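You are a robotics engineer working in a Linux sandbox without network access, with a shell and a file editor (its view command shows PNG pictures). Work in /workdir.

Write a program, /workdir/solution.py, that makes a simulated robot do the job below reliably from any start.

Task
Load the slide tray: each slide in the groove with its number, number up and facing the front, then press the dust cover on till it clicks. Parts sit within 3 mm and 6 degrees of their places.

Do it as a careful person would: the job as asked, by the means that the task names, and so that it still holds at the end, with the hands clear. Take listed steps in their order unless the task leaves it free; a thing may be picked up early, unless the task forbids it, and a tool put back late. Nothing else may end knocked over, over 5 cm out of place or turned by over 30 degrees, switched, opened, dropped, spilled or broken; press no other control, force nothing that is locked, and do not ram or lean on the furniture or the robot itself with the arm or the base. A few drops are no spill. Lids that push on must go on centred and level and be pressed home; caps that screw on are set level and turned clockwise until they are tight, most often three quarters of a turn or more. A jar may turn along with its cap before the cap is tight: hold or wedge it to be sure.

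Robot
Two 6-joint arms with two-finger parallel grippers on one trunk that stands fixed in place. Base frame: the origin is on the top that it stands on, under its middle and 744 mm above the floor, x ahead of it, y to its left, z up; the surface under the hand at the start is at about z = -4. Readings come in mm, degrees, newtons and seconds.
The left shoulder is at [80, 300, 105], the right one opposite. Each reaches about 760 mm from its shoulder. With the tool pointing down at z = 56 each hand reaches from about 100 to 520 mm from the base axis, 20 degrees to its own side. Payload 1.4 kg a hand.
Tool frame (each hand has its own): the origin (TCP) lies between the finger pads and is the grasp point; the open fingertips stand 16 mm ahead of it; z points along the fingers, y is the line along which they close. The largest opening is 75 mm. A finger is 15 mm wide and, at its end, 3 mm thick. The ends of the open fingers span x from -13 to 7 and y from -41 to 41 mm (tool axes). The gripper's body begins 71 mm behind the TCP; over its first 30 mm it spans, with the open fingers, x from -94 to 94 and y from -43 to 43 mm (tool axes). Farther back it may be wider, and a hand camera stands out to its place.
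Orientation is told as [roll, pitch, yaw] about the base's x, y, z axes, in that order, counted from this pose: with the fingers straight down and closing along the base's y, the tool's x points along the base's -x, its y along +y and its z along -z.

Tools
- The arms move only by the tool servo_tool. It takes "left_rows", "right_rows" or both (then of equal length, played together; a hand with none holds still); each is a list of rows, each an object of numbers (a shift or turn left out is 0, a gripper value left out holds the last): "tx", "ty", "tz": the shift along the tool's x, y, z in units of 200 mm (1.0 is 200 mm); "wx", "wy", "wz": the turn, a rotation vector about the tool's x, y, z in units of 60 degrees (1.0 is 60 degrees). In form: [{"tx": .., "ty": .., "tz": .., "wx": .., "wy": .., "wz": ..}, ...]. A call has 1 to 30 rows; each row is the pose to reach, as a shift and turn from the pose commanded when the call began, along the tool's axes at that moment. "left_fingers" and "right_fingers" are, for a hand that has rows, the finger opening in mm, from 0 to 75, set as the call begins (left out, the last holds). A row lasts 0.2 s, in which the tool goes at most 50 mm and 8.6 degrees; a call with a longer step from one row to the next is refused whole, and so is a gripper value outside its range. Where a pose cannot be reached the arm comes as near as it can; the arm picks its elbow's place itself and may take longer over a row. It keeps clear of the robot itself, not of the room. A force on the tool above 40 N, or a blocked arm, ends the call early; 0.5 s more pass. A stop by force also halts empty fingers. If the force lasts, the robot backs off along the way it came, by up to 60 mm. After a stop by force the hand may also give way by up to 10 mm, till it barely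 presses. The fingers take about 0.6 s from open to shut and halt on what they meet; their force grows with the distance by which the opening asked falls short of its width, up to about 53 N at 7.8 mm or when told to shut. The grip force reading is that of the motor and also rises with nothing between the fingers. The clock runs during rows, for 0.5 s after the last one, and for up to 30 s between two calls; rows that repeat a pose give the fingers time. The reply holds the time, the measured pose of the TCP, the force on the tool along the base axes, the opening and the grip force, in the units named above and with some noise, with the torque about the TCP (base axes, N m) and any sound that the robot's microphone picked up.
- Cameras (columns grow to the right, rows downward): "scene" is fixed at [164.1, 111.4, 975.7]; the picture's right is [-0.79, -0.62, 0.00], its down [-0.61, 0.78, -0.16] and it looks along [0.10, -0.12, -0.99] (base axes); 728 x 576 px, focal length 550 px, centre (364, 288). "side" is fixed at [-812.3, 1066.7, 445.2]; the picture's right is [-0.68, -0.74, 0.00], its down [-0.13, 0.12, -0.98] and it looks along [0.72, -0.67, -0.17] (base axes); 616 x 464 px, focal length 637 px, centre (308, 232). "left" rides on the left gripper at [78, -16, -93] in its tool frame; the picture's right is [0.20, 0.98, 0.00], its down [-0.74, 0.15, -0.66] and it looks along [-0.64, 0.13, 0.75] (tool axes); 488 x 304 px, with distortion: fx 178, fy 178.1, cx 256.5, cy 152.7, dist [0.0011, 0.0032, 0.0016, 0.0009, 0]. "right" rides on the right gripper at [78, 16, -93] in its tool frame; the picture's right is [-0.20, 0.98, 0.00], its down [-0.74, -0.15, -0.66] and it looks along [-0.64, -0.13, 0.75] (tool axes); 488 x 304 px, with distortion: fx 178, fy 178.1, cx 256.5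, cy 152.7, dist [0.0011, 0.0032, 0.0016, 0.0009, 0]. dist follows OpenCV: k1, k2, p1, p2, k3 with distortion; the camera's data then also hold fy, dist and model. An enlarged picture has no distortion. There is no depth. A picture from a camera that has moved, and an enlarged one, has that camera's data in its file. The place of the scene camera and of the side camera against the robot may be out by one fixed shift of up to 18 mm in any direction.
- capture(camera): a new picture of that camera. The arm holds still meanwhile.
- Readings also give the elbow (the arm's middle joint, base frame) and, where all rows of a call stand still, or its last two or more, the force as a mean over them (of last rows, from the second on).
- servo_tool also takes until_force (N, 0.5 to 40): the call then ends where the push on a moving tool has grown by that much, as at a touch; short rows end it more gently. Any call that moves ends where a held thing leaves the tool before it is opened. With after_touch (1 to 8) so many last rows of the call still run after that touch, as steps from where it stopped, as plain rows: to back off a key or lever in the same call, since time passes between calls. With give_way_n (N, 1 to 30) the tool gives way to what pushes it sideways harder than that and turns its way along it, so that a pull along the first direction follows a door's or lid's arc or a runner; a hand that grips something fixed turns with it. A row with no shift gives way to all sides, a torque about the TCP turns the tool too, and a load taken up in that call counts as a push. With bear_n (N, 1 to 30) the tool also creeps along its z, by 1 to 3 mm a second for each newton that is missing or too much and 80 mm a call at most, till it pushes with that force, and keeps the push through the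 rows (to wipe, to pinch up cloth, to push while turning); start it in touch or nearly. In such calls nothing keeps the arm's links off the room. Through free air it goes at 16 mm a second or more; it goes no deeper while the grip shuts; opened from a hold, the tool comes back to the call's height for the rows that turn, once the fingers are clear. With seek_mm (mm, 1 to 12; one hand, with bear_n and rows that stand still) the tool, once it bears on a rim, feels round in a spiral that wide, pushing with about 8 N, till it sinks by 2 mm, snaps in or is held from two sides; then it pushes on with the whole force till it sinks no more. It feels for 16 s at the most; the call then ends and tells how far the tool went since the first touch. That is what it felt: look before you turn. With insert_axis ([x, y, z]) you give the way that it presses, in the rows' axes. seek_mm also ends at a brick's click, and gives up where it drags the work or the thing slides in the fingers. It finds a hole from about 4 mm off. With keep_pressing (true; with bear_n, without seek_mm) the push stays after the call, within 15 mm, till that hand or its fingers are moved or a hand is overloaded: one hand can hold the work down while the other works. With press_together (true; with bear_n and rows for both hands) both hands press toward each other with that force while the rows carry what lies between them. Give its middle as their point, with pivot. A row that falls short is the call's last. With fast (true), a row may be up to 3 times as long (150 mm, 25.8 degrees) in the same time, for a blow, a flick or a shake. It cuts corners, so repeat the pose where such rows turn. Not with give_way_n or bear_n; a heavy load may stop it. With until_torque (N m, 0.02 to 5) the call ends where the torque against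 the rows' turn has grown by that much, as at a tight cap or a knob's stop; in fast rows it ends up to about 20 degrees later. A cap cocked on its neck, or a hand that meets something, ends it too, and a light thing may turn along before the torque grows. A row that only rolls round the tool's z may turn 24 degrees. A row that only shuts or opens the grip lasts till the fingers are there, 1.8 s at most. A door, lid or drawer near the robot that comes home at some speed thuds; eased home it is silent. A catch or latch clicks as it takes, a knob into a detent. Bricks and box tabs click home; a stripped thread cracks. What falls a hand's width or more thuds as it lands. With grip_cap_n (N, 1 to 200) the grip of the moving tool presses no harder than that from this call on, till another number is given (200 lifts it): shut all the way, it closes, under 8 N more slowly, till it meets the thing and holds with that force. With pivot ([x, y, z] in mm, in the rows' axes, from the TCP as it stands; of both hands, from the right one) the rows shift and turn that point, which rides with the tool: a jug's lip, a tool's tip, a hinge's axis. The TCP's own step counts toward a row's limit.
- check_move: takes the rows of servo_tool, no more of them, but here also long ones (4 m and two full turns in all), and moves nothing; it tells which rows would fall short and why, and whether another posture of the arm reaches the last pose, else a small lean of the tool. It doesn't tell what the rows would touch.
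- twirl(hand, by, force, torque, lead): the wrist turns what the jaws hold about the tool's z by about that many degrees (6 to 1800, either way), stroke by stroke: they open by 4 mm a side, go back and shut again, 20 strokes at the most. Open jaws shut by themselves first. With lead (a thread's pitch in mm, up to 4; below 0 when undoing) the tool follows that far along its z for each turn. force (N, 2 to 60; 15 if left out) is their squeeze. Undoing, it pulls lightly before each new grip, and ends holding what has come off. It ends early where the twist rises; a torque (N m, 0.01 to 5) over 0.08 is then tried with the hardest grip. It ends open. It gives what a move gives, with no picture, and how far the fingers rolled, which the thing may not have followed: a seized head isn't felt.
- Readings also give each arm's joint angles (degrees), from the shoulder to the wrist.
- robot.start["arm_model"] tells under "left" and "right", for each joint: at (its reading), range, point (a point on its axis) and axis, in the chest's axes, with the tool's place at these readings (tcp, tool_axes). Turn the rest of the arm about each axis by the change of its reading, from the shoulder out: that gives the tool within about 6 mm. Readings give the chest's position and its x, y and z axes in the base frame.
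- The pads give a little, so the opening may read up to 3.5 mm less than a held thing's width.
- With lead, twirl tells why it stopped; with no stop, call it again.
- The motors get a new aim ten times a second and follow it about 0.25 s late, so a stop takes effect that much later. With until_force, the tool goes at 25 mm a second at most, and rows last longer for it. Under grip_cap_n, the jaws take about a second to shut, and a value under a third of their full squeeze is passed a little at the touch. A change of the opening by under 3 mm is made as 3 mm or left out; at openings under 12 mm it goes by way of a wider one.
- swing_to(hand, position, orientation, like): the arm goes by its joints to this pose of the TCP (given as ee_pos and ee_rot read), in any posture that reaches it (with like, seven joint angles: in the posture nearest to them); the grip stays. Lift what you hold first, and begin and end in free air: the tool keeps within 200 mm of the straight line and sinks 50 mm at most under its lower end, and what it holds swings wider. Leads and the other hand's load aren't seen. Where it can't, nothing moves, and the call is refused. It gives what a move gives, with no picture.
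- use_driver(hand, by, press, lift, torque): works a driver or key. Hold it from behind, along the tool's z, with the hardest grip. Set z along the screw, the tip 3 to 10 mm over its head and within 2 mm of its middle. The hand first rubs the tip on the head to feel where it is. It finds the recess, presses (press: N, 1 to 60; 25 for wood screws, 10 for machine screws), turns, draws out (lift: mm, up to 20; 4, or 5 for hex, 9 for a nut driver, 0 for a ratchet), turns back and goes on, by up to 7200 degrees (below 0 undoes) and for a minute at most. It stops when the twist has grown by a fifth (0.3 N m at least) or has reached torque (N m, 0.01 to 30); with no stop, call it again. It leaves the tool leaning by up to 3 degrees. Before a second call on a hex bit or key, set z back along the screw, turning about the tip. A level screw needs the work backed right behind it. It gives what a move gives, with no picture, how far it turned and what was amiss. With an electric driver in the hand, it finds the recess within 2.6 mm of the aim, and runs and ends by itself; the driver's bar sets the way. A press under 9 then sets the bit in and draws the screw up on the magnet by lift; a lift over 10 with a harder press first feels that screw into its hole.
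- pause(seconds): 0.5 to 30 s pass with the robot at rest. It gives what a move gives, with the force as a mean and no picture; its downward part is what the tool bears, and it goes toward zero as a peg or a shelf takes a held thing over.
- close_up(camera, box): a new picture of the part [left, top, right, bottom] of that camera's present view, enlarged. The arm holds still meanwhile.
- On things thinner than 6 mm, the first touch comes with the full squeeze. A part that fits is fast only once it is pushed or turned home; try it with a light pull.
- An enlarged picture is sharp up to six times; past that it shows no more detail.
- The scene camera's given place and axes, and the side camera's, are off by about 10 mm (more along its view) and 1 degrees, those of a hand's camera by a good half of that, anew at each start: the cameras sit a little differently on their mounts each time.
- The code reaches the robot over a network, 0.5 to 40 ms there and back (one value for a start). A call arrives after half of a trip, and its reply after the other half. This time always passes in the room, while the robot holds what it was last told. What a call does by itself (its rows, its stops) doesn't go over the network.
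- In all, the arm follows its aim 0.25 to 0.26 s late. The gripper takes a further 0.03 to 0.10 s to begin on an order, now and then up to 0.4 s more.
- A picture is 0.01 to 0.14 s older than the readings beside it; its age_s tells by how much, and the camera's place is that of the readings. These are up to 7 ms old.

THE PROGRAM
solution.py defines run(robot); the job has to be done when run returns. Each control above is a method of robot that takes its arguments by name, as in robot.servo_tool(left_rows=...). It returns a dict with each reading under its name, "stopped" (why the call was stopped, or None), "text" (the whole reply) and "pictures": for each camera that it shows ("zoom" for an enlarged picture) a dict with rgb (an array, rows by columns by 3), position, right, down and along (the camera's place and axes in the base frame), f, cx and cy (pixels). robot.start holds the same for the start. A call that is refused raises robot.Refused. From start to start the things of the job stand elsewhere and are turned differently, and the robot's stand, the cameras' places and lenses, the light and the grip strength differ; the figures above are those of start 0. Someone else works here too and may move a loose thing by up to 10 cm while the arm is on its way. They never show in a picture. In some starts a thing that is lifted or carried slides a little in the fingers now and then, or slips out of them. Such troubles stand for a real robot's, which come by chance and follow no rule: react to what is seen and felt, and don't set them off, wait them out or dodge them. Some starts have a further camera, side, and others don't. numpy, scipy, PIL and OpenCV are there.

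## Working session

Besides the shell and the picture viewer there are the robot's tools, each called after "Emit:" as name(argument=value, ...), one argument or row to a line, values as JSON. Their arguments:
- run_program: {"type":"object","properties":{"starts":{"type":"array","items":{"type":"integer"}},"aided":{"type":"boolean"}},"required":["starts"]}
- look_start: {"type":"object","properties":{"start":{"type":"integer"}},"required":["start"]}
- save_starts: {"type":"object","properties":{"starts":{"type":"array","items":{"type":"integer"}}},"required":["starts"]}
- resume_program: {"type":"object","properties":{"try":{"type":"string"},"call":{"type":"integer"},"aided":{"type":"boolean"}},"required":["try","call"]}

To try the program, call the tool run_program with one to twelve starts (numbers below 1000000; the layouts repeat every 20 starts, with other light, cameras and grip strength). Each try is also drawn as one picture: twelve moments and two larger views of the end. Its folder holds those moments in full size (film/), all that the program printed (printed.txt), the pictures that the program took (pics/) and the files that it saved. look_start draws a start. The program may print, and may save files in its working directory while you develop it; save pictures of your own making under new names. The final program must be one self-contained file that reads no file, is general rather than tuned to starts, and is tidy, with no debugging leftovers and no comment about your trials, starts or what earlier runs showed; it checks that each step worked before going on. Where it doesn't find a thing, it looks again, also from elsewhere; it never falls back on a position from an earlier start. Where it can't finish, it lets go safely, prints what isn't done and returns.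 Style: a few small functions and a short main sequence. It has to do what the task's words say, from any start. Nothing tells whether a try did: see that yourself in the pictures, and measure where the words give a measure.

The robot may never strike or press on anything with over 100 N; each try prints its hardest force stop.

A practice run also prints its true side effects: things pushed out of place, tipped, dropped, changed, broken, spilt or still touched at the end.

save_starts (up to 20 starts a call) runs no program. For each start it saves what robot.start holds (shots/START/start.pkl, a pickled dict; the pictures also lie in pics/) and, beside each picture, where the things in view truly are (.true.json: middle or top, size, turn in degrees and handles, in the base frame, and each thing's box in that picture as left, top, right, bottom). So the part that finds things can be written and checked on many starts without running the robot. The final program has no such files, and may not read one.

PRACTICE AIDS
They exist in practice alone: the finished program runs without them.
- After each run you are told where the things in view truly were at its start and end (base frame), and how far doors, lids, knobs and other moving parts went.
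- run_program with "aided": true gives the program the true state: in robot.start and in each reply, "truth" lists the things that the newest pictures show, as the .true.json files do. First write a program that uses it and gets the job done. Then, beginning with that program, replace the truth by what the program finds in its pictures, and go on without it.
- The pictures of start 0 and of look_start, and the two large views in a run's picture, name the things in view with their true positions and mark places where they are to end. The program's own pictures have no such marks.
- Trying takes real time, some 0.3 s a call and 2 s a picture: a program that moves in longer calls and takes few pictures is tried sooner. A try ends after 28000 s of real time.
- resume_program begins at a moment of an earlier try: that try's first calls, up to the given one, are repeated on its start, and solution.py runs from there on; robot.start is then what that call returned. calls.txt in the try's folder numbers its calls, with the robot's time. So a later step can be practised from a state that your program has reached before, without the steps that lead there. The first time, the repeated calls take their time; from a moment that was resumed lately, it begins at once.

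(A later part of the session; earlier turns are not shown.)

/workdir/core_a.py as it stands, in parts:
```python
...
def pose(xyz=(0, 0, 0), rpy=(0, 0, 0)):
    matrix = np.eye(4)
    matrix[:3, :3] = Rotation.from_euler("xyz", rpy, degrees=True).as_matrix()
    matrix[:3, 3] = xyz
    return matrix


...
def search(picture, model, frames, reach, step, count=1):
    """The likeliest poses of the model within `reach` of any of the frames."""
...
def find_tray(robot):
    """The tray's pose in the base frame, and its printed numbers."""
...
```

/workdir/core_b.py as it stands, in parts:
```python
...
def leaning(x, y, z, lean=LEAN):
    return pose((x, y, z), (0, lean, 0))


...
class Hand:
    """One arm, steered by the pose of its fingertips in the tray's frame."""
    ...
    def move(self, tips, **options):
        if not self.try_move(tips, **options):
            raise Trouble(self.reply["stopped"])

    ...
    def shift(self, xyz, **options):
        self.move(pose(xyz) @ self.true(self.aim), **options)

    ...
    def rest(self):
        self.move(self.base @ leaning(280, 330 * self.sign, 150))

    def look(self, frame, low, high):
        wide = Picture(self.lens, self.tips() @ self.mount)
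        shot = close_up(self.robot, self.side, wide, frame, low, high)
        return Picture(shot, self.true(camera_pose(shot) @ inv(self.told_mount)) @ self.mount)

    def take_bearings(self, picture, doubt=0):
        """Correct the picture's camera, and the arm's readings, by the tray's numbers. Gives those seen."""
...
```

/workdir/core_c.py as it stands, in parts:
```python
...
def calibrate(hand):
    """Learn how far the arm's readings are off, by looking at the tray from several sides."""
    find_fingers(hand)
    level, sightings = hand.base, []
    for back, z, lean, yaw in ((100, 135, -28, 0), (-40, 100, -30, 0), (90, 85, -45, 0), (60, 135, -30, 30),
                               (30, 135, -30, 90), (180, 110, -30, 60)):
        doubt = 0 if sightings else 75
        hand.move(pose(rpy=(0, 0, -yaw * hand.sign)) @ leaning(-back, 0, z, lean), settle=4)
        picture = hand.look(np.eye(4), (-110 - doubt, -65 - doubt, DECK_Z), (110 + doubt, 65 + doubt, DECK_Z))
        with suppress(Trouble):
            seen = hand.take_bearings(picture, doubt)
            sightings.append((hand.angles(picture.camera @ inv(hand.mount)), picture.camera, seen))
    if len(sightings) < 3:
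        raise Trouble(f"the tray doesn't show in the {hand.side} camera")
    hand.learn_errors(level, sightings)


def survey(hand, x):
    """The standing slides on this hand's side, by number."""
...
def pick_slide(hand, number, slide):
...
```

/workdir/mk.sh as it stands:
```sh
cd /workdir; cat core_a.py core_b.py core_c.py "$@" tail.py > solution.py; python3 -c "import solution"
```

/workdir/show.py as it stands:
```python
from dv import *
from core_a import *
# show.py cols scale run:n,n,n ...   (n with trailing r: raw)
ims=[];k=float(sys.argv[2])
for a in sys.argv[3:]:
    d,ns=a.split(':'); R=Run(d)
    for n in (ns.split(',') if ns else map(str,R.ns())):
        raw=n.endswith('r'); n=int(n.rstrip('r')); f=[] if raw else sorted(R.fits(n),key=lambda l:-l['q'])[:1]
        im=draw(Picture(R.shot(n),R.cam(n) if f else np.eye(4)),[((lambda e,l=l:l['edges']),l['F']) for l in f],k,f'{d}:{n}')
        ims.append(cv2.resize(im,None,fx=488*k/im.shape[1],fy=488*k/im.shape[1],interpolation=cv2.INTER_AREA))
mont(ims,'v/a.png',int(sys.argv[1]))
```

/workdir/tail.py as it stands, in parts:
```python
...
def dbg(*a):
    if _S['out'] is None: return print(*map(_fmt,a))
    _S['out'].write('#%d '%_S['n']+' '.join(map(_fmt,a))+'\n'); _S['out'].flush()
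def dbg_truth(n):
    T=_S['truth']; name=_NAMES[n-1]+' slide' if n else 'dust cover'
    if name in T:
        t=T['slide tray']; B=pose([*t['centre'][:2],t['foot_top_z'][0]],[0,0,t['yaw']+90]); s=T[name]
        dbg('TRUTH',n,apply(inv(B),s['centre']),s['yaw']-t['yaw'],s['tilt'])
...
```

Emit:
run_program(
  starts=[11,13,14,15,16,17,18,19,22,26,28,32],
  aided=true,
)

```text
start 11: the program crashed; ended at 505 s after 325 calls; force stops 0; side effects: show slide is still touched; picture: runs/016_start11/film.png
truly, at the start (base frame, mm): red slide middle [444.0, 231.0, 28.0], turned -95.0 degrees; yellow slide middle [251.0, -94.0, 28.0], turned -95.0 degrees; blue slide middle [369.0, 238.0, 28.0], turned -95.0 degrees; white slide middle [312.0, -259.0, 28.0], turned -95.0 degrees; green slide middle [238.0, -253.0, 28.0], turned -95.0 degrees; orange slide middle [363.0, 158.0, 28.0], turned -95.0 degrees; purple slide middle [326.0, -100.0, 28.0], turned -95.0 degrees; grey slide middle [437.0, 151.0, 28.0], turned -95.0 degrees; pink slide middle [319.0, -180.0, 28.0], turned -95.0 degrees; teal slide middle [376.0, 317.0, 28.0], turned -95.0 degrees; brown slide middle [244.0, -173.0, 28.0], turned -95.0 degrees; dust cover middle [399.0, -186.0, 31.0], turned -5.0 degrees; slide tray middle [317.0, 31.0, 19.0], turned -95.0 degrees; slide tray board middle [317.0, 31.0, 6.0], turned -95.0 degrees; slide tray leaflet middle [578.0, -42.0, 128.0], turned -95.0 degrees
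truly, at the end (base frame, mm): red slide middle [238.0, 37.0, 34.0], turned -95.0 degrees; yellow slide middle [253.0, 37.0, 33.0], turned -95.0 degrees; blue slide middle [270.0, 34.0, 33.0], turned -94.0 degrees; white slide middle [285.0, 34.0, 33.0], turned -95.0 degrees; green slide middle [301.0, 33.0, 33.0], turned -95.0 degrees; orange slide middle [317.0, 31.0, 33.0], turned -94.0 degrees; purple slide middle [333.0, 30.0, 33.0], turned -94.0 degrees; grey slide middle [350.0, 28.0, 33.0], turned -95.0 degrees; pink slide middle [365.0, 28.0, 33.0], turned -95.0 degrees; teal slide middle [381.0, 27.0, 33.0], turned -95.0 degrees; brown slide middle [397.0, 25.0, 33.0], turned -95.0 degrees; dust cover middle [399.0, -186.0, 31.0], turned -5.0 degrees; slide tray middle [317.0, 31.0, 19.0], turned -95.0 degrees; slide tray board middle [317.0, 31.0, 6.0], turned -95.0 degrees; slide tray leaflet middle [578.0, -42.0, 128.0], turned -95.0 degrees
Traceback (most recent call last):
  File "solution.py", line 732, in run
    try: _run(_Spy(robot))
         ~~~~^^^^^^^^^^^^^
  File "solution.py", line 675, in run
    snap_trouble(hand, number, trouble)
    ~~~~~~~~~~~~^^^^^^^^^^^^^^^^^^^^^^^
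  File "solution.py", line 647, in snap_trouble
    if hand.holds(): raise trouble
                     ^^^^^^^^^^^^^
  File "solution.py", line 673, in run
    seat_slide(hand, number, pick_slide(hand, number, slide))
    ~~~~~~~~~~^^^^^^^^^^^^^^^^^^^^^^^^^^^^^^^^^^^^^^^^^^^^^^^
  File "solution.py", line 568, in seat_slide
    slide, held = sight_held(hand, held)
                  ~~~~~~~~~~^^^^^^^^^^^^
  File "solution.py", line 547, in sight_held
    hand.take_bearings(picture)
    ~~~~~~~~~~~~~~~~~~^^^^^^^^^
  File "solution.py", line 433, in take_bearings
    raise Trouble("the tray's numbers don't show")
<run_path>.Trouble: the tray's numbers don't show

start 13: the program ran to its end; ended at 571 s after 362 calls; force stops 0; side effects: none; picture: runs/016_start13/film.png
truly, at the start (base frame, mm): red slide middle [422.0, 110.0, 28.0], turned -91.0 degrees; yellow slide middle [252.0, -228.0, 28.0], turned -91.0 degrees; blue slide middle [347.0, 111.0, 28.0], turned -91.0 degrees; white slide middle [325.0, -389.0, 28.0], turned -91.0 degrees; green slide middle [250.0, -388.0, 28.0], turned -91.0 degrees; orange slide middle [346.0, 31.0, 28.0], turned -91.0 degrees; purple slide middle [327.0, -229.0, 28.0], turned -91.0 degrees; grey slide middle [421.0, 30.0, 28.0], turned -91.0 degrees; pink slide middle [326.0, -309.0, 28.0], turned -91.0 degrees; teal slide middle [348.0, 191.0, 28.0], turned -91.0 degrees; brown slide middle [251.0, -308.0, 28.0], turned -91.0 degrees; dust cover middle [406.0, -310.0, 31.0], turned -1.0 degrees; slide tray middle [309.0, -98.0, 18.0], turned -91.0 degrees; slide tray board middle [309.0, -98.0, 6.0], turned -91.0 degrees; slide tray leaflet middle [573.0, -78.0, 127.0], turned -91.0 degrees
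truly, at the end (base frame, mm): red slide middle [229.0, -98.0, 33.0], turned -91.0 degrees; yellow slide middle [245.0, -98.0, 33.0], turned -91.0 degrees; blue slide middle [261.0, -98.0, 33.0], turned -90.0 degrees; white slide middle [277.0, -98.0, 33.0], turned -91.0 degrees; green slide middle [293.0, -98.0, 33.0], turned -91.0 degrees; orange slide middle [309.0, -99.0, 33.0], turned -91.0 degrees; purple slide middle [325.0, -99.0, 33.0], turned -91.0 degrees; grey slide middle [341.0, -99.0, 33.0], turned -90.0 degrees; pink slide middle [357.0, -99.0, 33.0], turned -91.0 degrees; teal slide middle [373.0, -99.0, 33.0], turned -91.0 degrees; brown slide middle [389.0, -100.0, 33.0], turned -91.0 degrees; dust cover middle [309.0, -99.0, 53.0], turned 90.0 degrees; slide tray middle [309.0, -99.0, 18.0], turned -91.0 degrees; slide tray board middle [309.0, -99.0, 6.0], turned -91.0 degrees; slide tray leaflet middle [573.0, -78.0, 127.0], turned -91.0 degrees

start 14: the program ran to its end; ended at 584 s after 371 calls; force stops 0; side effects: none; picture: runs/016_start14/film.png
truly, at the start (base frame, mm): red slide middle [454.0, 206.0, 29.0], turned -96.0 degrees; yellow slide middle [256.0, -116.0, 29.0], turned -96.0 degrees; blue slide middle [379.0, 214.0, 29.0], turned -96.0 degrees; white slide middle [315.0, -283.0, 29.0], turned -96.0 degrees; green slide middle [240.0, -275.0, 29.0], turned -96.0 degrees; orange slide middle [371.0, 134.0, 29.0], turned -96.0 degrees; purple slide middle [331.0, -123.0, 29.0], turned -96.0 degrees; grey slide middle [446.0, 127.0, 29.0], turned -96.0 degrees; pink slide middle [323.0, -203.0, 29.0], turned -96.0 degrees; teal slide middle [387.0, 293.0, 29.0], turned -96.0 degrees; brown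 slide middle [248.0, -196.0, 29.0], turned -96.0 degrees; dust cover middle [402.0, -211.0, 32.0], turned -6.0 degrees; slide tray middle [324.0, 8.0, 20.0], turned -96.0 degrees; slide tray board middle [324.0, 8.0, 7.0], turned -96.0 degrees; slide tray leaflet middle [593.0, -7.0, 129.0], turned -96.0 degrees
truly, at the end (base frame, mm): red slide middle [244.0, 15.0, 34.0], turned -95.0 degrees; yellow slide middle [260.0, 14.0, 34.0], turned -96.0 degrees; blue slide middle [276.0, 12.0, 34.0], turned -95.0 degrees; white slide middle [292.0, 10.0, 34.0], turned -96.0 degrees; green slide middle [308.0, 9.0, 34.0], turned -95.0 degrees; orange slide middle [323.0, 8.0, 34.0], turned -95.0 degrees; purple slide middle [339.0, 6.0, 34.0], turned -95.0 degrees; grey slide middle [355.0, 5.0, 34.0], turned -95.0 degrees; pink slide middle [371.0, 3.0, 34.0], turned -95.0 degrees; teal slide middle [387.0, 1.0, 34.0], turned -95.0 degrees; brown slide middle [403.0, 0.0, 34.0], turned -95.0 degrees; dust cover middle [323.0, 7.0, 54.0], turned 84.0 degrees; slide tray middle [323.0, 7.0, 20.0], turned -95.0 degrees; slide tray board middle [324.0, 8.0, 7.0], turned -96.0 degrees; slide tray leaflet middle [593.0, -7.0, 129.0], turned -96.0 degrees

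start 15: the program crashed; ended at 456 s after 294 calls; force stops 0; side effects: show slide is still touched; picture: runs/016_start15/film.png
truly, at the start (base frame, mm): red slide middle [459.0, 200.0, 29.0], turned -89.0 degrees; yellow slide middle [300.0, -143.0, 29.0], turned -89.0 degrees; blue slide middle [384.0, 198.0, 29.0], turned -89.0 degrees; white slide middle [377.0, -302.0, 29.0], turned -89.0 degrees; green slide middle [302.0, -303.0, 29.0], turned -89.0 degrees; orange slide middle [386.0, 118.0, 29.0], turned -89.0 degrees; purple slide middle [375.0, -142.0, 29.0], turned -89.0 degrees; grey slide middle [461.0, 120.0, 29.0], turned -89.0 degrees; pink slide middle [376.0, -222.0, 29.0], turned -89.0 degrees; teal slide middle [383.0, 278.0, 29.0], turned -89.0 degrees; brown slide middle [301.0, -223.0, 29.0], turned -89.0 degrees; dust cover middle [456.0, -221.0, 32.0], turned 1.0 degrees; slide tray middle [353.0, -12.0, 20.0], turned -89.0 degrees; slide tray board middle [353.0, -12.0, 7.0], turned -89.0 degrees; slide tray leaflet middle [626.0, 47.0, 129.0], turned -90.0 degrees; intake strainer middle [522.0, 181.0, -223.0], turned -89.0 degrees
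truly, at the end (base frame, mm): red slide middle [273.0, -15.0, 35.0], turned -88.0 degrees; yellow slide middle [289.0, -15.0, 34.0], turned -89.0 degrees; blue slide middle [305.0, -13.0, 34.0], turned -89.0 degrees; white slide middle [321.0, -13.0, 34.0], turned -88.0 degrees; green slide middle [337.0, -13.0, 34.0], turned -89.0 degrees; orange slide middle [353.0, -13.0, 34.0], turned -88.0 degrees; purple slide middle [369.0, -12.0, 34.0], turned -89.0 degrees; grey slide middle [385.0, -12.0, 34.0], turned -89.0 degrees; pink slide middle [401.0, -11.0, 34.0], turned -89.0 degrees; teal slide middle [417.0, -11.0, 34.0], turned -88.0 degrees; brown slide middle [433.0, -10.0, 34.0], turned -89.0 degrees; dust cover middle [456.0, -221.0, 32.0], turned 1.0 degrees; slide tray middle [353.0, -12.0, 20.0], turned -89.0 degrees; slide tray board middle [353.0, -12.0, 7.0], turned -89.0 degrees; slide tray leaflet middle [626.0, 47.0, 129.0], turned -90.0 degrees; intake strainer middle [522.0, 181.0, -223.0], turned -89.0 degrees
Traceback (most recent call last):
  File "solution.py", line 732, in run
    try: _run(_Spy(robot))
         ~~~~^^^^^^^^^^^^^
  File "solution.py", line 675, in run
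    snap_trouble(hand, number, trouble)
    ~~~~~~~~~~~~^^^^^^^^^^^^^^^^^^^^^^^
  File "solution.py", line 647, in snap_trouble
    if hand.holds(): raise trouble
                     ^^^^^^^^^^^^^
  File "solution.py", line 673, in run
    seat_slide(hand, number, pick_slide(hand, number, slide))
    ~~~~~~~~~~^^^^^^^^^^^^^^^^^^^^^^^^^^^^^^^^^^^^^^^^^^^^^^^
  File "solution.py", line 568, in seat_slide
    slide, held = sight_held(hand, held)
                  ~~~~~~~~~~^^^^^^^^^^^^
  File "solution.py", line 547, in sight_held
    hand.take_bearings(picture)
    ~~~~~~~~~~~~~~~~~~^^^^^^^^^
  File "solution.py", line 433, in take_bearings
    raise Trouble("the tray's numbers don't show")
<run_path>.Trouble: the tray's numbers don't show

start 16: the program ran to its end; ended at 543 s after 339 calls; force stops 0; side effects: none; picture: runs/016_start16/film.png
truly, at the start (base frame, mm): red slide middle [450.0, 264.0, 24.0], turned -86.0 degrees; yellow slide middle [308.0, -86.0, 24.0], turned -86.0 degrees; blue slide middle [376.0, 259.0, 24.0], turned -86.0 degrees; white slide middle [393.0, -241.0, 24.0], turned -86.0 degrees; green slide middle [318.0, -246.0, 24.0], turned -86.0 degrees; orange slide middle [381.0, 179.0, 24.0], turned -86.0 degrees; purple slide middle [382.0, -81.0, 24.0], turned -86.0 degrees; grey slide middle [456.0, 184.0, 24.0], turned -86.0 degrees; pink slide middle [388.0, -161.0, 24.0], turned -86.0 degrees; teal slide middle [370.0, 339.0, 24.0], turned -86.0 degrees; brown slide middle [313.0, -166.0, 24.0], turned -86.0 degrees; dust cover middle [467.0, -156.0, 27.0], turned 4.0 degrees; slide tray middle [354.0, 47.0, 15.0], turned -86.0 degrees; slide tray board middle [354.0, 47.0, 2.0], turned -86.0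 degrees; slide tray leaflet middle [623.0, 67.0, 124.0], turned -89.0 degrees; scrap tray middle [649.0, 267.0, -233.0], turned -86.0 degrees
truly, at the end (base frame, mm): red slide middle [275.0, 41.0, 29.0], turned -86.0 degrees; yellow slide middle [291.0, 43.0, 29.0], turned -86.0 degrees; blue slide middle [307.0, 44.0, 29.0], turned -86.0 degrees; white slide middle [323.0, 45.0, 29.0], turned -86.0 degrees; green slide middle [338.0, 46.0, 29.0], turned -86.0 degrees; orange slide middle [355.0, 46.0, 29.0], turned -86.0 degrees; purple slide middle [371.0, 48.0, 29.0], turned -87.0 degrees; grey slide middle [386.0, 50.0, 29.0], turned -86.0 degrees; pink slide middle [403.0, 50.0, 29.0], turned -86.0 degrees; teal slide middle [418.0, 51.0, 29.0], turned -86.0 degrees; brown slide middle [435.0, 52.0, 29.0], turned -87.0 degrees; dust cover middle [355.0, 47.0, 49.0], turned 94.0 degrees; slide tray middle [355.0, 47.0, 15.0], turned -86.0 degrees; slide tray board middle [354.0, 47.0, 2.0], turned -86.0 degrees; slide tray leaflet middle [623.0, 67.0, 124.0], turned -89.0 degrees

start 17: the program ran to its end; ended at 547 s after 342 calls; force stops 0; side effects: none; picture: runs/016_start17/film.png
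truly, at the start (base frame, mm): red slide middle [472.0, 248.0, 26.0], turned -93.0 degrees; yellow slide middle [290.0, -83.0, 26.0], turned -93.0 degrees; blue slide middle [397.0, 251.0, 26.0], turned -93.0 degrees; white slide middle [356.0, -247.0, 26.0], turned -93.0 degrees; green slide middle [281.0, -243.0, 26.0], turned -93.0 degrees; orange slide middle [393.0, 172.0, 26.0], turned -93.0 degrees; purple slide middle [364.0, -87.0, 26.0], turned -93.0 degrees; grey slide middle [468.0, 168.0, 26.0], turned -93.0 degrees; pink slide middle [360.0, -167.0, 26.0], turned -93.0 degrees; teal slide middle [401.0, 331.0, 26.0], turned -93.0 degrees; brown slide middle [285.0, -163.0, 26.0], turned -93.0 degrees; dust cover middle [440.0, -171.0, 29.0], turned -3.0 degrees; slide tray middle [351.0, 44.0, 17.0], turned -93.0 degrees; slide tray board middle [351.0, 44.0, 4.0], turned -93.0 degrees; slide tray leaflet middle [621.0, 92.0, 126.0], turned -95.0 degrees; impeller middle [632.0, -302.0, -230.0], turned -93.0 degrees
truly, at the end (base frame, mm): red slide middle [272.0, 46.0, 31.0], turned -93.0 degrees; yellow slide middle [288.0, 47.0, 31.0], turned -93.0 degrees; blue slide middle [304.0, 46.0, 31.0], turned -93.0 degrees; white slide middle [320.0, 45.0, 31.0], turned -93.0 degrees; green slide middle [336.0, 44.0, 31.0], turned -93.0 degrees; orange slide middle [352.0, 43.0, 31.0], turned -93.0 degrees; purple slide middle [368.0, 42.0, 31.0], turned -93.0 degrees; grey slide middle [383.0, 42.0, 31.0], turned -93.0 degrees; pink slide middle [399.0, 40.0, 31.0], turned -93.0 degrees; teal slide middle [416.0, 40.0, 31.0], turned -93.0 degrees; brown slide middle [432.0, 39.0, 31.0], turned -93.0 degrees; dust cover middle [352.0, 43.0, 51.0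], turned 87.0 degrees; slide tray middle [352.0, 43.0, 17.0], turned -93.0 degrees; slide tray board middle [351.0, 43.0, 4.0], turned -93.0 degrees; slide tray leaflet middle [621.0, 92.0, 126.0], turned -95.0 degrees

start 18: the program crashed; ended at 464 s after 305 calls; force stops 0; side effects: show slide is still touched; picture: runs/016_start18/film.png
truly, at the start (base frame, mm): red slide middle [448.0, 150.0, 24.0], turned -97.0 degrees; yellow slide middle [243.0, -167.0, 24.0], turned -97.0 degrees; blue slide middle [374.0, 159.0, 24.0], turned -97.0 degrees; white slide middle [298.0, -335.0, 24.0], turned -97.0 degrees; green slide middle [224.0, -326.0, 24.0], turned -97.0 degrees; orange slide middle [364.0, 80.0, 24.0], turned -97.0 degrees; purple slide middle [318.0, -176.0, 24.0], turned -97.0 degrees; grey slide middle [438.0, 71.0, 24.0], turned -97.0 degrees; pink slide middle [308.0, -256.0, 24.0], turned -97.0 degrees; teal slide middle [383.0, 239.0, 24.0], turned -97.0 degrees; brown slide middle [234.0, -247.0, 24.0], turned -97.0 degrees; dust cover middle [387.0, -265.0, 27.0], turned -7.0 degrees; slide tray leaflet middle [574.0, -85.0, 124.0], turned -96.0 degrees; slide tray middle [313.0, -45.0, 15.0], turned -97.0 degrees; slide tray board middle [313.0, -45.0, 2.0], turned -97.0 degrees
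truly, at the end (base frame, mm): red slide middle [235.0, -35.0, 31.0], turned -96.0 degrees; yellow slide middle [251.0, -36.0, 29.0], turned -97.0 degrees; blue slide middle [266.0, -38.0, 29.0], turned -97.0 degrees; white slide middle [282.0, -40.0, 29.0], turned -97.0 degrees; green slide middle [298.0, -42.0, 29.0], turned -97.0 degrees; orange slide middle [314.0, -44.0, 29.0], turned -97.0 degrees; purple slide middle [330.0, -47.0, 29.0], turned -97.0 degrees; grey slide middle [346.0, -48.0, 29.0], turned -97.0 degrees; pink slide middle [362.0, -50.0, 29.0], turned -97.0 degrees; teal slide middle [378.0, -52.0, 29.0], turned -97.0 degrees; brown slide middle [394.0, -54.0, 29.0], turned -97.0 degrees; dust cover middle [387.0, -265.0, 27.0], turned -7.0 degrees; slide tray middle [314.0, -44.0, 15.0], turned -97.0 degrees; slide tray board middle [314.0, -45.0, 2.0], turned -97.0 degrees; berry press board middle [234.0, -35.0, -243.0], turned -97.0 degrees; slide tray leaflet middle [574.0, -85.0, 124.0], turned -96.0 degrees
Traceback (most recent call last):
  File "solution.py", line 732, in run
    try: _run(_Spy(robot))
         ~~~~^^^^^^^^^^^^^
  File "solution.py", line 675, in run
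    snap_trouble(hand, number, trouble)
    ~~~~~~~~~~~~^^^^^^^^^^^^^^^^^^^^^^^
  File "solution.py", line 647, in snap_trouble
    if hand.holds(): raise trouble
                     ^^^^^^^^^^^^^
  File "solution.py", line 673, in run
    seat_slide(hand, number, pick_slide(hand, number, slide))
    ~~~~~~~~~~^^^^^^^^^^^^^^^^^^^^^^^^^^^^^^^^^^^^^^^^^^^^^^^
  File "solution.py", line 568, in seat_slide
    slide, held = sight_held(hand, held)
                  ~~~~~~~~~~^^^^^^^^^^^^
  File "solution.py", line 547, in sight_held
    hand.take_bearings(picture)
    ~~~~~~~~~~~~~~~~~~^^^^^^^^^
  File "solution.py", line 433, in take_bearings
    raise Trouble("the tray's numbers don't show")
<run_path>.Trouble: the tray's numbers don't show

start 19: the program ran to its end; ended at 546 s after 343 calls; force stops 0; side effects: none; picture: runs/016_start19/film.png
truly, at the start (base frame, mm): red slide middle [499.0, 245.0, 29.0], turned -94.0 degrees; yellow slide middle [313.0, -84.0, 29.0], turned -94.0 degrees; blue slide middle [424.0, 250.0, 29.0], turned -94.0 degrees; white slide middle [378.0, -248.0, 29.0], turned -94.0 degrees; green slide middle [303.0, -243.0, 29.0], turned -94.0 degrees; orange slide middle [419.0, 170.0, 29.0], turned -94.0 degrees; purple slide middle [388.0, -88.0, 29.0], turned -94.0 degrees; grey slide middle [494.0, 165.0, 29.0], turned -94.0 degrees; pink slide middle [383.0, -168.0, 29.0], turned -94.0 degrees; teal slide middle [429.0, 330.0, 29.0], turned -94.0 degrees; brown slide middle [308.0, -164.0, 29.0], turned -94.0 degrees; dust cover middle [463.0, -173.0, 32.0], turned -4.0 degrees; slide tray middle [376.0, 43.0, 19.0], turned -94.0 degrees; slide tray board middle [376.0, 43.0, 7.0], turned -94.0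 degrees; slide tray leaflet middle [642.0, 15.0, 128.0], turned -92.0 degrees
truly, at the end (base frame, mm): red slide middle [296.0, 47.0, 34.0], turned -93.0 degrees; yellow slide middle [312.0, 46.0, 34.0], turned -94.0 degrees; blue slide middle [328.0, 45.0, 34.0], turned -94.0 degrees; white slide middle [344.0, 44.0, 34.0], turned -94.0 degrees; green slide middle [360.0, 44.0, 34.0], turned -94.0 degrees; orange slide middle [376.0, 42.0, 34.0], turned -93.0 degrees; purple slide middle [392.0, 41.0, 34.0], turned -94.0 degrees; grey slide middle [408.0, 40.0, 34.0], turned -94.0 degrees; pink slide middle [424.0, 39.0, 34.0], turned -94.0 degrees; teal slide middle [440.0, 38.0, 34.0], turned -94.0 degrees; brown slide middle [456.0, 37.0, 34.0], turned -94.0 degrees; dust cover middle [376.0, 42.0, 54.0], turned 87.0 degrees; slide tray middle [376.0, 42.0, 19.0], turned -94.0 degrees; slide tray board middle [376.0, 43.0, 7.0], turned -94.0 degrees

start 22: the program ran to its end; ended at 539 s after 341 calls; force stops 0; side effects: none; picture: runs/016_start22/film.png
truly, at the start (base frame, mm): red slide middle [450.0, 195.0, 29.0], turned -90.0 degrees; yellow slide middle [287.0, -146.0, 29.0], turned -90.0 degrees; blue slide middle [375.0, 195.0, 29.0], turned -90.0 degrees; white slide middle [363.0, -306.0, 29.0], turned -90.0 degrees; green slide middle [288.0, -306.0, 29.0], turned -90.0 degrees; orange slide middle [376.0, 115.0, 29.0], turned -90.0 degrees; purple slide middle [362.0, -146.0, 29.0], turned -90.0 degrees; grey slide middle [451.0, 115.0, 29.0], turned -90.0 degrees; pink slide middle [363.0, -226.0, 29.0], turned -90.0 degrees; teal slide middle [375.0, 275.0, 29.0], turned -90.0 degrees; brown slide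 middle [288.0, -226.0, 29.0], turned -90.0 degrees; dust cover middle [443.0, -225.0, 32.0], turned 0.0 degrees; slide tray middle [342.0, -16.0, 19.0], turned -90.0 degrees; slide tray board middle [342.0, -16.0, 7.0], turned -90.0 degrees; slide tray leaflet middle [613.0, 18.0, 128.0], turned -90.0 degrees
truly, at the end (base frame, mm): red slide middle [262.0, -17.0, 34.0], turned -89.0 degrees; yellow slide middle [278.0, -16.0, 34.0], turned -89.0 degrees; blue slide middle [294.0, -17.0, 34.0], turned -90.0 degrees; white slide middle [310.0, -16.0, 34.0], turned -90.0 degrees; green slide middle [326.0, -16.0, 34.0], turned -90.0 degrees; orange slide middle [342.0, -17.0, 34.0], turned -89.0 degrees; purple slide middle [358.0, -16.0, 34.0], turned -90.0 degrees; grey slide middle [374.0, -16.0, 34.0], turned -89.0 degrees; pink slide middle [390.0, -15.0, 34.0], turned -90.0 degrees; teal slide middle [406.0, -16.0, 34.0], turned -90.0 degrees; brown slide middle [422.0, -16.0, 34.0], turned -90.0 degrees; dust cover middle [342.0, -16.0, 54.0], turned 91.0 degrees; slide tray middle [342.0, -16.0, 19.0], turned -90.0 degrees; slide tray board middle [342.0, -16.0, 7.0], turned -90.0 degrees

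start 26: the program crashed; ended at 500 s after 312 calls; force stops 0; side effects: show slide is still touched; picture: runs/016_start26/film.png
truly, at the start (base frame, mm): red slide middle [502.0, 239.0, 32.0], turned -92.0 degrees; yellow slide middle [325.0, -95.0, 32.0], turned -92.0 degrees; blue slide middle [427.0, 242.0, 32.0], turned -92.0 degrees; white slide middle [395.0, -257.0, 32.0], turned -92.0 degrees; green slide middle [320.0, -255.0, 32.0], turned -92.0 degrees; orange slide middle [424.0, 162.0, 32.0], turned -92.0 degrees; purple slide middle [400.0, -97.0, 32.0], turned -92.0 degrees; grey slide middle [499.0, 159.0, 32.0], turned -92.0 degrees; pink slide middle [398.0, -177.0, 32.0], turned -92.0 degrees; teal slide middle [430.0, 322.0, 32.0], turned -92.0 degrees; brown slide middle [323.0, -175.0, 32.0], turned -92.0 degrees; dust cover middle [478.0, -180.0, 35.0], turned -2.0 degrees; slide tray middle [385.0, 33.0, 23.0], turned -92.0 degrees; slide tray board middle [385.0, 33.0, 10.0], turned -92.0 degrees; slide tray leaflet middle [645.0, 22.0, 132.0], turned -92.0 degrees; impeller middle [671.0, -307.0, -224.0], turned -92.0 degrees
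truly, at the end (base frame, mm): red slide middle [305.0, 36.0, 40.0], turned -92.0 degrees; yellow slide middle [321.0, 36.0, 37.0], turned -92.0 degrees; blue slide middle [337.0, 36.0, 37.0], turned -92.0 degrees; white slide middle [353.0, 35.0, 37.0], turned -92.0 degrees; green slide middle [369.0, 34.0, 37.0], turned -92.0 degrees; orange slide middle [385.0, 33.0, 37.0], turned -92.0 degrees; purple slide middle [401.0, 32.0, 37.0], turned -92.0 degrees; grey slide middle [417.0, 33.0, 37.0], turned -92.0 degrees; pink slide middle [433.0, 32.0, 37.0], turned -93.0 degrees; teal slide middle [449.0, 31.0, 37.0], turned -92.0 degrees; brown slide middle [465.0, 31.0, 37.0], turned -92.0 degrees; dust cover middle [478.0, -180.0, 35.0], turned -2.0 degrees; slide tray middle [385.0, 34.0, 23.0], turned -92.0 degrees; slide tray board middle [385.0, 33.0, 10.0], turned -92.0 degrees; slide tray leaflet middle [645.0, 22.0, 132.0], turned -92.0 degrees; spare pump board middle [608.0, 26.0, -237.0], turned -92.0 degrees
Traceback (most recent call last):
  File "solution.py", line 732, in run
    try: _run(_Spy(robot))
         ~~~~^^^^^^^^^^^^^
  File "solution.py", line 675, in run
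    snap_trouble(hand, number, trouble)
    ~~~~~~~~~~~~^^^^^^^^^^^^^^^^^^^^^^^
  File "solution.py", line 647, in snap_trouble
    if hand.holds(): raise trouble
                     ^^^^^^^^^^^^^
  File "solution.py", line 673, in run
    seat_slide(hand, number, pick_slide(hand, number, slide))
    ~~~~~~~~~~^^^^^^^^^^^^^^^^^^^^^^^^^^^^^^^^^^^^^^^^^^^^^^^
  File "solution.py", line 568, in seat_slide
    slide, held = sight_held(hand, held)
                  ~~~~~~~~~~^^^^^^^^^^^^
  File "solution.py", line 547, in sight_held
    hand.take_bearings(picture)
    ~~~~~~~~~~~~~~~~~~^^^^^^^^^
  File "solution.py", line 433, in take_bearings
    raise Trouble("the tray's numbers don't show")
<run_path>.Trouble: the tray's numbers don't show

start 28: the program crashed; ended at 497 s after 316 calls; force stops 0; side effects: show slide is still touched; picture: runs/016_start28/film.png
truly, at the start (base frame, mm): red slide middle [462.0, 226.0, 33.0], turned -84.0 degrees; yellow slide middle [334.0, -129.0, 33.0], turned -84.0 degrees; blue slide middle [387.0, 218.0, 33.0], turned -84.0 degrees; white slide middle [425.0, -281.0, 33.0], turned -84.0 degrees; green slide middle [351.0, -288.0, 33.0], turned -84.0 degrees; orange slide middle [396.0, 139.0, 33.0], turned -84.0 degrees; purple slide middle [408.0, -121.0, 33.0], turned -84.0 degrees; grey slide middle [470.0, 147.0, 33.0], turned -84.0 degrees; pink slide middle [417.0, -201.0, 33.0], turned -84.0 degrees; teal slide middle [379.0, 298.0, 33.0], turned -84.0 degrees; brown slide middle [342.0, -209.0, 33.0], turned -84.0 degrees; dust cover middle [496.0, -193.0, 36.0], turned 6.0 degrees; slide tray middle [375.0, 6.0, 23.0], turned -84.0 degrees; slide tray board middle [375.0, 6.0, 11.0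], turned -84.0 degrees; slide tray leaflet middle [649.0, 32.0, 132.0], turned -84.0 degrees
truly, at the end (base frame, mm): red slide middle [295.0, -2.0, 40.0], turned -84.0 degrees; yellow slide middle [312.0, 0.0, 38.0], turned -84.0 degrees; blue slide middle [328.0, 1.0, 38.0], turned -84.0 degrees; white slide middle [344.0, 3.0, 38.0], turned -84.0 degrees; green slide middle [359.0, 4.0, 38.0], turned -84.0 degrees; orange slide middle [375.0, 7.0, 38.0], turned -83.0 degrees; purple slide middle [391.0, 7.0, 38.0], turned -84.0 degrees; grey slide middle [407.0, 10.0, 38.0], turned -84.0 degrees; pink slide middle [423.0, 12.0, 38.0], turned -84.0 degrees; teal slide middle [439.0, 12.0, 38.0], turned -84.0 degrees; brown slide middle [455.0, 14.0, 38.0], turned -84.0 degrees; dust cover middle [496.0, -193.0, 36.0], turned 6.0 degrees; slide tray middle [375.0, 6.0, 23.0], turned -84.0 degrees; slide tray board middle [375.0, 6.0, 11.0], turned -84.0 degrees; slide tray leaflet middle [649.0, 32.0, 132.0], turned -84.0 degrees
Traceback (most recent call last):
  File "solution.py", line 732, in run
    try: _run(_Spy(robot))
         ~~~~^^^^^^^^^^^^^
  File "solution.py", line 675, in run
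    snap_trouble(hand, number, trouble)
    ~~~~~~~~~~~~^^^^^^^^^^^^^^^^^^^^^^^
  File "solution.py", line 647, in snap_trouble
    if hand.holds(): raise trouble
                     ^^^^^^^^^^^^^
  File "solution.py", line 673, in run
    seat_slide(hand, number, pick_slide(hand, number, slide))
    ~~~~~~~~~~^^^^^^^^^^^^^^^^^^^^^^^^^^^^^^^^^^^^^^^^^^^^^^^
  File "solution.py", line 568, in seat_slide
    slide, held = sight_held(hand, held)
                  ~~~~~~~~~~^^^^^^^^^^^^
  File "solution.py", line 547, in sight_held
    hand.take_bearings(picture)
    ~~~~~~~~~~~~~~~~~~^^^^^^^^^
  File "solution.py", line 433, in take_bearings
    raise Trouble("the tray's numbers don't show")
<run_path>.Trouble: the tray's numbers don't show

start 32: the program crashed; ended at 461 s after 298 calls; force stops 0; side effects: show slide is still touched; picture: runs/016_start32/film.png
truly, at the start (base frame, mm): red slide middle [513.0, 197.0, 30.0], turned -95.0 degrees; yellow slide middle [319.0, -128.0, 30.0], turned -95.0 degrees; blue slide middle [438.0, 203.0, 30.0], turned -95.0 degrees; white slide middle [380.0, -294.0, 30.0], turned -95.0 degrees; green slide middle [305.0, -287.0, 30.0], turned -95.0 degrees; orange slide middle [431.0, 123.0, 30.0], turned -95.0 degrees; purple slide middle [394.0, -134.0, 30.0], turned -95.0 degrees; grey slide middle [506.0, 117.0, 30.0], turned -95.0 degrees; pink slide middle [387.0, -214.0, 30.0], turned -95.0 degrees; teal slide middle [445.0, 283.0, 30.0], turned -95.0 degrees; brown slide middle [312.0, -208.0, 30.0], turned -95.0 degrees; dust cover middle [467.0, -221.0, 33.0], turned -5.0 degrees; slide tray middle [385.0, -3.0, 20.0], turned -95.0 degrees; slide tray board middle [385.0, -3.0,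 8.0], turned -95.0 degrees; slide tray leaflet middle [657.0, -55.0, 129.0], turned -95.0 degrees; impeller middle [654.0, -357.0, -226.0], turned -95.0 degrees
truly, at the end (base frame, mm): red slide middle [306.0, 3.0, 38.0], turned -95.0 degrees; yellow slide middle [322.0, 3.0, 35.0], turned -95.0 degrees; blue slide middle [338.0, 1.0, 35.0], turned -95.0 degrees; white slide middle [354.0, 0.0, 35.0], turned -95.0 degrees; green slide middle [370.0, -1.0, 35.0], turned -95.0 degrees; orange slide middle [386.0, -2.0, 35.0], turned -94.0 degrees; purple slide middle [401.0, -4.0, 35.0], turned -95.0 degrees; grey slide middle [418.0, -5.0, 35.0], turned -95.0 degrees; pink slide middle [434.0, -7.0, 35.0], turned -95.0 degrees; teal slide middle [450.0, -8.0, 35.0], turned -95.0 degrees; brown slide middle [465.0, -10.0, 35.0], turned -95.0 degrees; dust cover middle [467.0, -221.0, 33.0], turned -5.0 degrees; slide tray middle [386.0, -3.0, 20.0], turned -95.0 degrees; slide tray board middle [385.0, -3.0, 8.0], turned -95.0 degrees; slide tray leaflet middle [657.0, -55.0, 129.0], turned -95.0 degrees; spare pump board middle [607.0, -22.0, -239.0], turned -95.0 degrees
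Traceback (most recent call last):
  File "solution.py", line 732, in run
    try: _run(_Spy(robot))
         ~~~~^^^^^^^^^^^^^
  File "solution.py", line 675, in run
    snap_trouble(hand, number, trouble)
    ~~~~~~~~~~~~^^^^^^^^^^^^^^^^^^^^^^^
  File "solution.py", line 647, in snap_trouble
    if hand.holds(): raise trouble
                     ^^^^^^^^^^^^^
  File "solution.py", line 673, in run
    seat_slide(hand, number, pick_slide(hand, number, slide))
    ~~~~~~~~~~^^^^^^^^^^^^^^^^^^^^^^^^^^^^^^^^^^^^^^^^^^^^^^^
  File "solution.py", line 568, in seat_slide
    slide, held = sight_held(hand, held)
                  ~~~~~~~~~~^^^^^^^^^^^^
  File "solution.py", line 547, in sight_held
    hand.take_bearings(picture)
    ~~~~~~~~~~~~~~~~~~^^^^^^^^^
  File "solution.py", line 433, in take_bearings
    raise Trouble("the tray's numbers don't show")
<run_path>.Trouble: the tray's numbers don't show
```

```bash
cd /workdir && cat > st.py <<'E'
import re,sys,glob,numpy as np
for f in sorted(glob.glob('runs/'+sys.argv[1]+'/dbg.txt')):
    cur=None; out=[]; g0=None
    for l in open(f):
        m=re.match(r'#\d+ pick (\d+) .* \[\S+ (\S+) \S+\]$',l)
        if m:
            cur=int(m[1]); g0=32
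            if m[2]!='-30.0': out.append(f'lean{cur}={m[2]}')
        if ' cover ' in l: cur=0; g0=46
        m=re.search(r'(#\d+) (held \[.*?\] (\S+) grip|lifted (\S+) \[.*?\]) \[(.*?)\]',l)
        if m:
            g=float(m[5].split()[2])
            if abs(g-g0)>3.5: out.append(f'{m[1]} slip{cur} [{m[5]}]')
            g0=g
        if 'TROUBLE' in l: out.append('\n   '+re.sub('; the commanded.*one','',l.strip())[:170])
        if 'FOUND' in l and 'FOUND 11' not in l: out.append(l.strip())
        if 'heard' in l: out.append(l.split()[0]+re.search(r"'heard': ('.*?')",l)[1])
        if 'out of reach' in l: out.append(l.split()[0]+' short'+str(re.findall(r'short by (\S+) mm and (\S+)',l)[-1:]))
        if 'IN? False' in l: out.append('coverretry')
        m=re.search(r'TRUTH (\d+) \[(.*?)\](.*)',l)
        if m and m[1]!='0' and abs(np.array(m[2].split(),float)-(16*(int(m[1])-6),0,30)).max()>4: out.append(l.strip())
    print(f.split('/')[1],*out)
E
python3 st.py '016*'
```

```text
016_start11 #96 slip10 [-2.2 -0.5 42.3 0.2 -29.0 -0.1] #274 slip3 [12.6 -0.3 26.0 0.7 -33.5 -1.2] #276 slip3 [2.7 -0.3 31.0 1.2 -41.9 -0.7] 
   #325 TROUBLE 1 the tray's numbers don't show [-81.7 -1.3 40.3 -0.3 -30.9 0.1]
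016_start13 lean11=-12.0 #358'snap'
016_start14 #100 slip10 [-2.1 -0.5 37.1 -0.3 -29.5 -0.5] lean5=-24.0 
   #329 TROUBLE 0 stopped in row 7 (right hand): the held thing left the tool [99.1 -216.0 126.8 -0.6 -29.4 -0.1] #367'snap'
016_start15 #138 slip8 [-0.4 -0.5 36.9 0.8 -30.1 0.4] 
   #294 TROUBLE 1 the tray's numbers don't show [-80.3 -0.9 39.6 0.1 -31.3 -0.2]
016_start16 #335'snap'
016_start17 #338'snap'
016_start18 lean5=0.0 
   #305 TROUBLE 1 the tray's numbers don't show [-81.1 -0.4 38.6 -0.5 -29.7 0.1]
016_start19 #339'snap'
016_start22 lean5=-24.0 #337'snap'
016_start26 #280 slip2 [-1.7 0.3 38.2 -1.0 -29.7 -0.8] 
   #312 TROUBLE 1 the tray's numbers don't show [-81.7 -0.5 37.5 -0.4 -30.6 -0.1]
016_start28 
   #316 TROUBLE 1 the tray's numbers don't show [-82.9 -0.8 38.3 -0.3 -30.4 0.2]
016_start32 
   #298 TROUBLE 1 the tray's numbers don't show [-80.6 -1.5 41.8 -0.1 -32.0 -0.5]
```

```bash
cd /workdir && awk '/ pick 3/{f=1} / pick 2/{f=0} f' runs/016_start11/dbg.txt | grep -v -E 'read|bearings' | cut -c1-130 | grep -E 'held|TRUTH| at '; python3 show.py 3 1.2 '016_start11:274,276,280,325r' 016_start18:$(grep -E 'pick 5' runs/016_start18/dbg.txt | sed 's/#\([0-9]*\).*/\1/'),$(awk '/ pick 5/{f=1} / pick 4/{f=0} f' runs/016_start18/dbg.txt | grep held | tail -1 | sed 's/#\([0-9]*\).*/\1/'); awk '/ pick 5/{f=1} / pick 4/{f=0} f' runs/016_start18/dbg.txt | grep -E 'held|TRUTH| at '
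```

```text
#263 at [35.3 211.3 1.5 0.2 0.1 -0.9] 0.97 miss [0.8 0.5 -0.5 0.2 0.7 0.0]
#269 held [-51.3 2.1 60.8 -0.2 0.1 0.7] 0.99 grip [-0.1 -0.3 31.7 0.3 -29.6 -0.2]
#271 held [-48.4 -0.6 36.9 -0.1 0.2 -0.3] 0.95 grip [-0.3 -0.4 31.8 0.5 -29.8 -0.1]
#274 held [-51.7 -4.5 35.9 -2.1 0.3 1.2] 0.69 grip [12.6 -0.3 26.0 0.7 -33.5 -1.2]
#276 held [-44.9 -0.3 32.8 -0.0 8.6 -0.7] 0.98 grip [2.7 -0.3 31.0 1.2 -41.9 -0.7]
#278 held [-47.3 0.2 37.3 0.1 0.3 0.4] 0.99 grip [2.4 -0.3 31.1 0.9 -42.2 -1.0]
#281 held [-49.4 -0.1 8.7 -0.1 0.3 0.5] 0.80 grip [1.8 -0.4 31.3 0.6 -42.4 -1.2]
#285 TRUTH 3 [-47.2 -0.1 30.0] 1.00 0
#208 at [-61.9 -292.1 0.1 0.2 1.9 0.6] 0.92 miss [0.7 -0.6 -1.1 -0.1 -0.3 -0.2]
#214 held [-17.7 -1.6 59.4 -0.2 -1.9 -0.3] 1.00 grip [-1.4 0.5 30.4 -0.9 0.7 0.2]
#216 held [-14.8 -0.5 38.1 0.2 0.3 0.0] 0.99 grip [-1.5 0.5 30.4 -0.9 0.7 0.2]
#219 held [-16.7 0.5 13.3 0.5 0.2 0.2] 0.95 grip [-1.5 0.5 30.5 -1.0 0.6 0.2]
#223 TRUTH 5 [-16.1 0.0 30.0] 0.00 0Traceback (most recent call last):
  File "/workdir/show.py", line 9, in <module>
    im=draw(Picture(R.shot(n),R.cam(n) if f else np.eye(4)),[((lambda e,l=l:l['edges']),l['F']) for l in f],k,f'{d}:{n}')
                    ~~~~~~^^^
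  File "/workdir/dv.py", line 25, in shot
    l=[l for l in s.log if l['n']==n and 'shot' in l][0]
      ~~~~~~~~~~~~~~~~~~~~~~~~~~~~~~~~~~~~~~~~~~~~~~~^^^
IndexError: list index out of range
```

View /workdir/v/a.png

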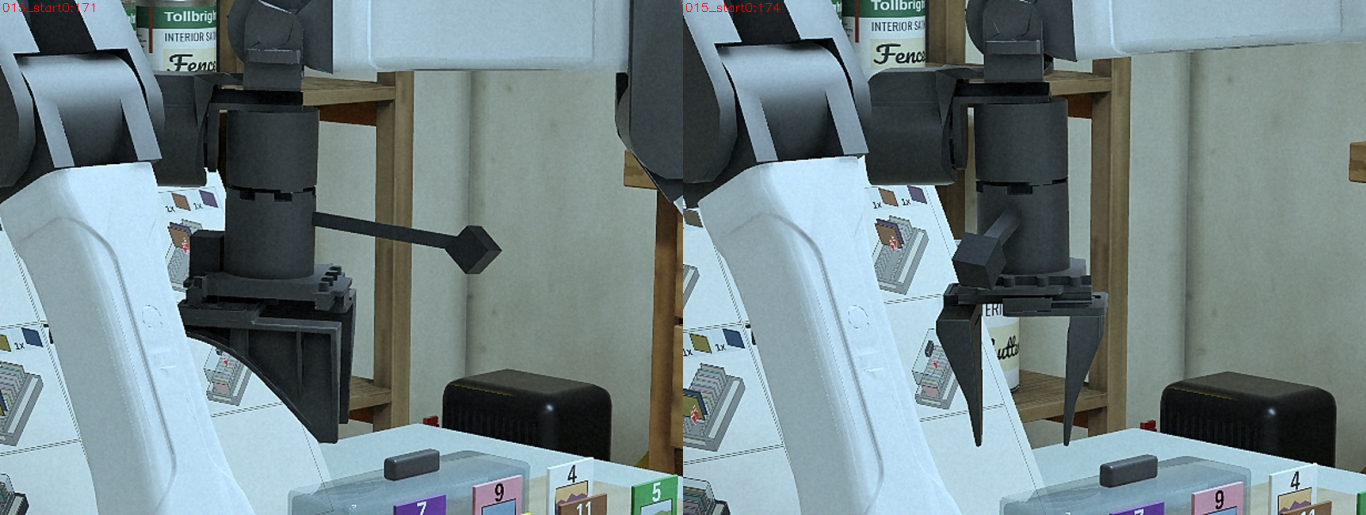

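```bash
cd /workdir && python3 - <<'E'
s=open('core_c.py').read()
s=s.replace("""    hand.take_bearings(picture)
    tips = picture.camera @ inv(hand.mount)
    slide, share""","""    with suppress(Trouble):
        hand.take_bearings(picture)
    tips = picture.camera @ inv(hand.mount)
    slide, share""")
open('core_c.py','w').write(s)
E
cat > x.py <<'E'

def run(robot):
    tray, labels = find_tray(robot)
    rng = np.random.default_rng(int(tray[0,3]))
    hands = [Hand(robot, side, tray, labels) for side in ("left", "right")]
    for hand in hands:
        slides = {}
        calibrate(hand)
        for x in (-30, -110):
            slides.update(survey(hand, x))
        for number in sorted(slides, reverse=True):
            slide = slides[number]
            try:
                held = pick_slide(hand, number, slide)
                hand.move(slide @ pose((*rng.uniform(-4, 4, 2), rng.uniform(40, 70))) @ inv(held))
                hand.shift((rng.uniform(-6, 6), 0, 30), fingers=54, step=15)
            except Trouble as t: dbg('TROUBLE', t)
            x, y = slide[:2, 3]
            hand.move(leaning(x, y, 85, -12), fingers=75, settle=4)
            hand.look(pose((x, y, 0)), (-80, -80, 0), (80, 80, 30))
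            dbg_truth(number)
        hand.rest()
E
sh mk.sh x.py
```

```text
(no output)
```

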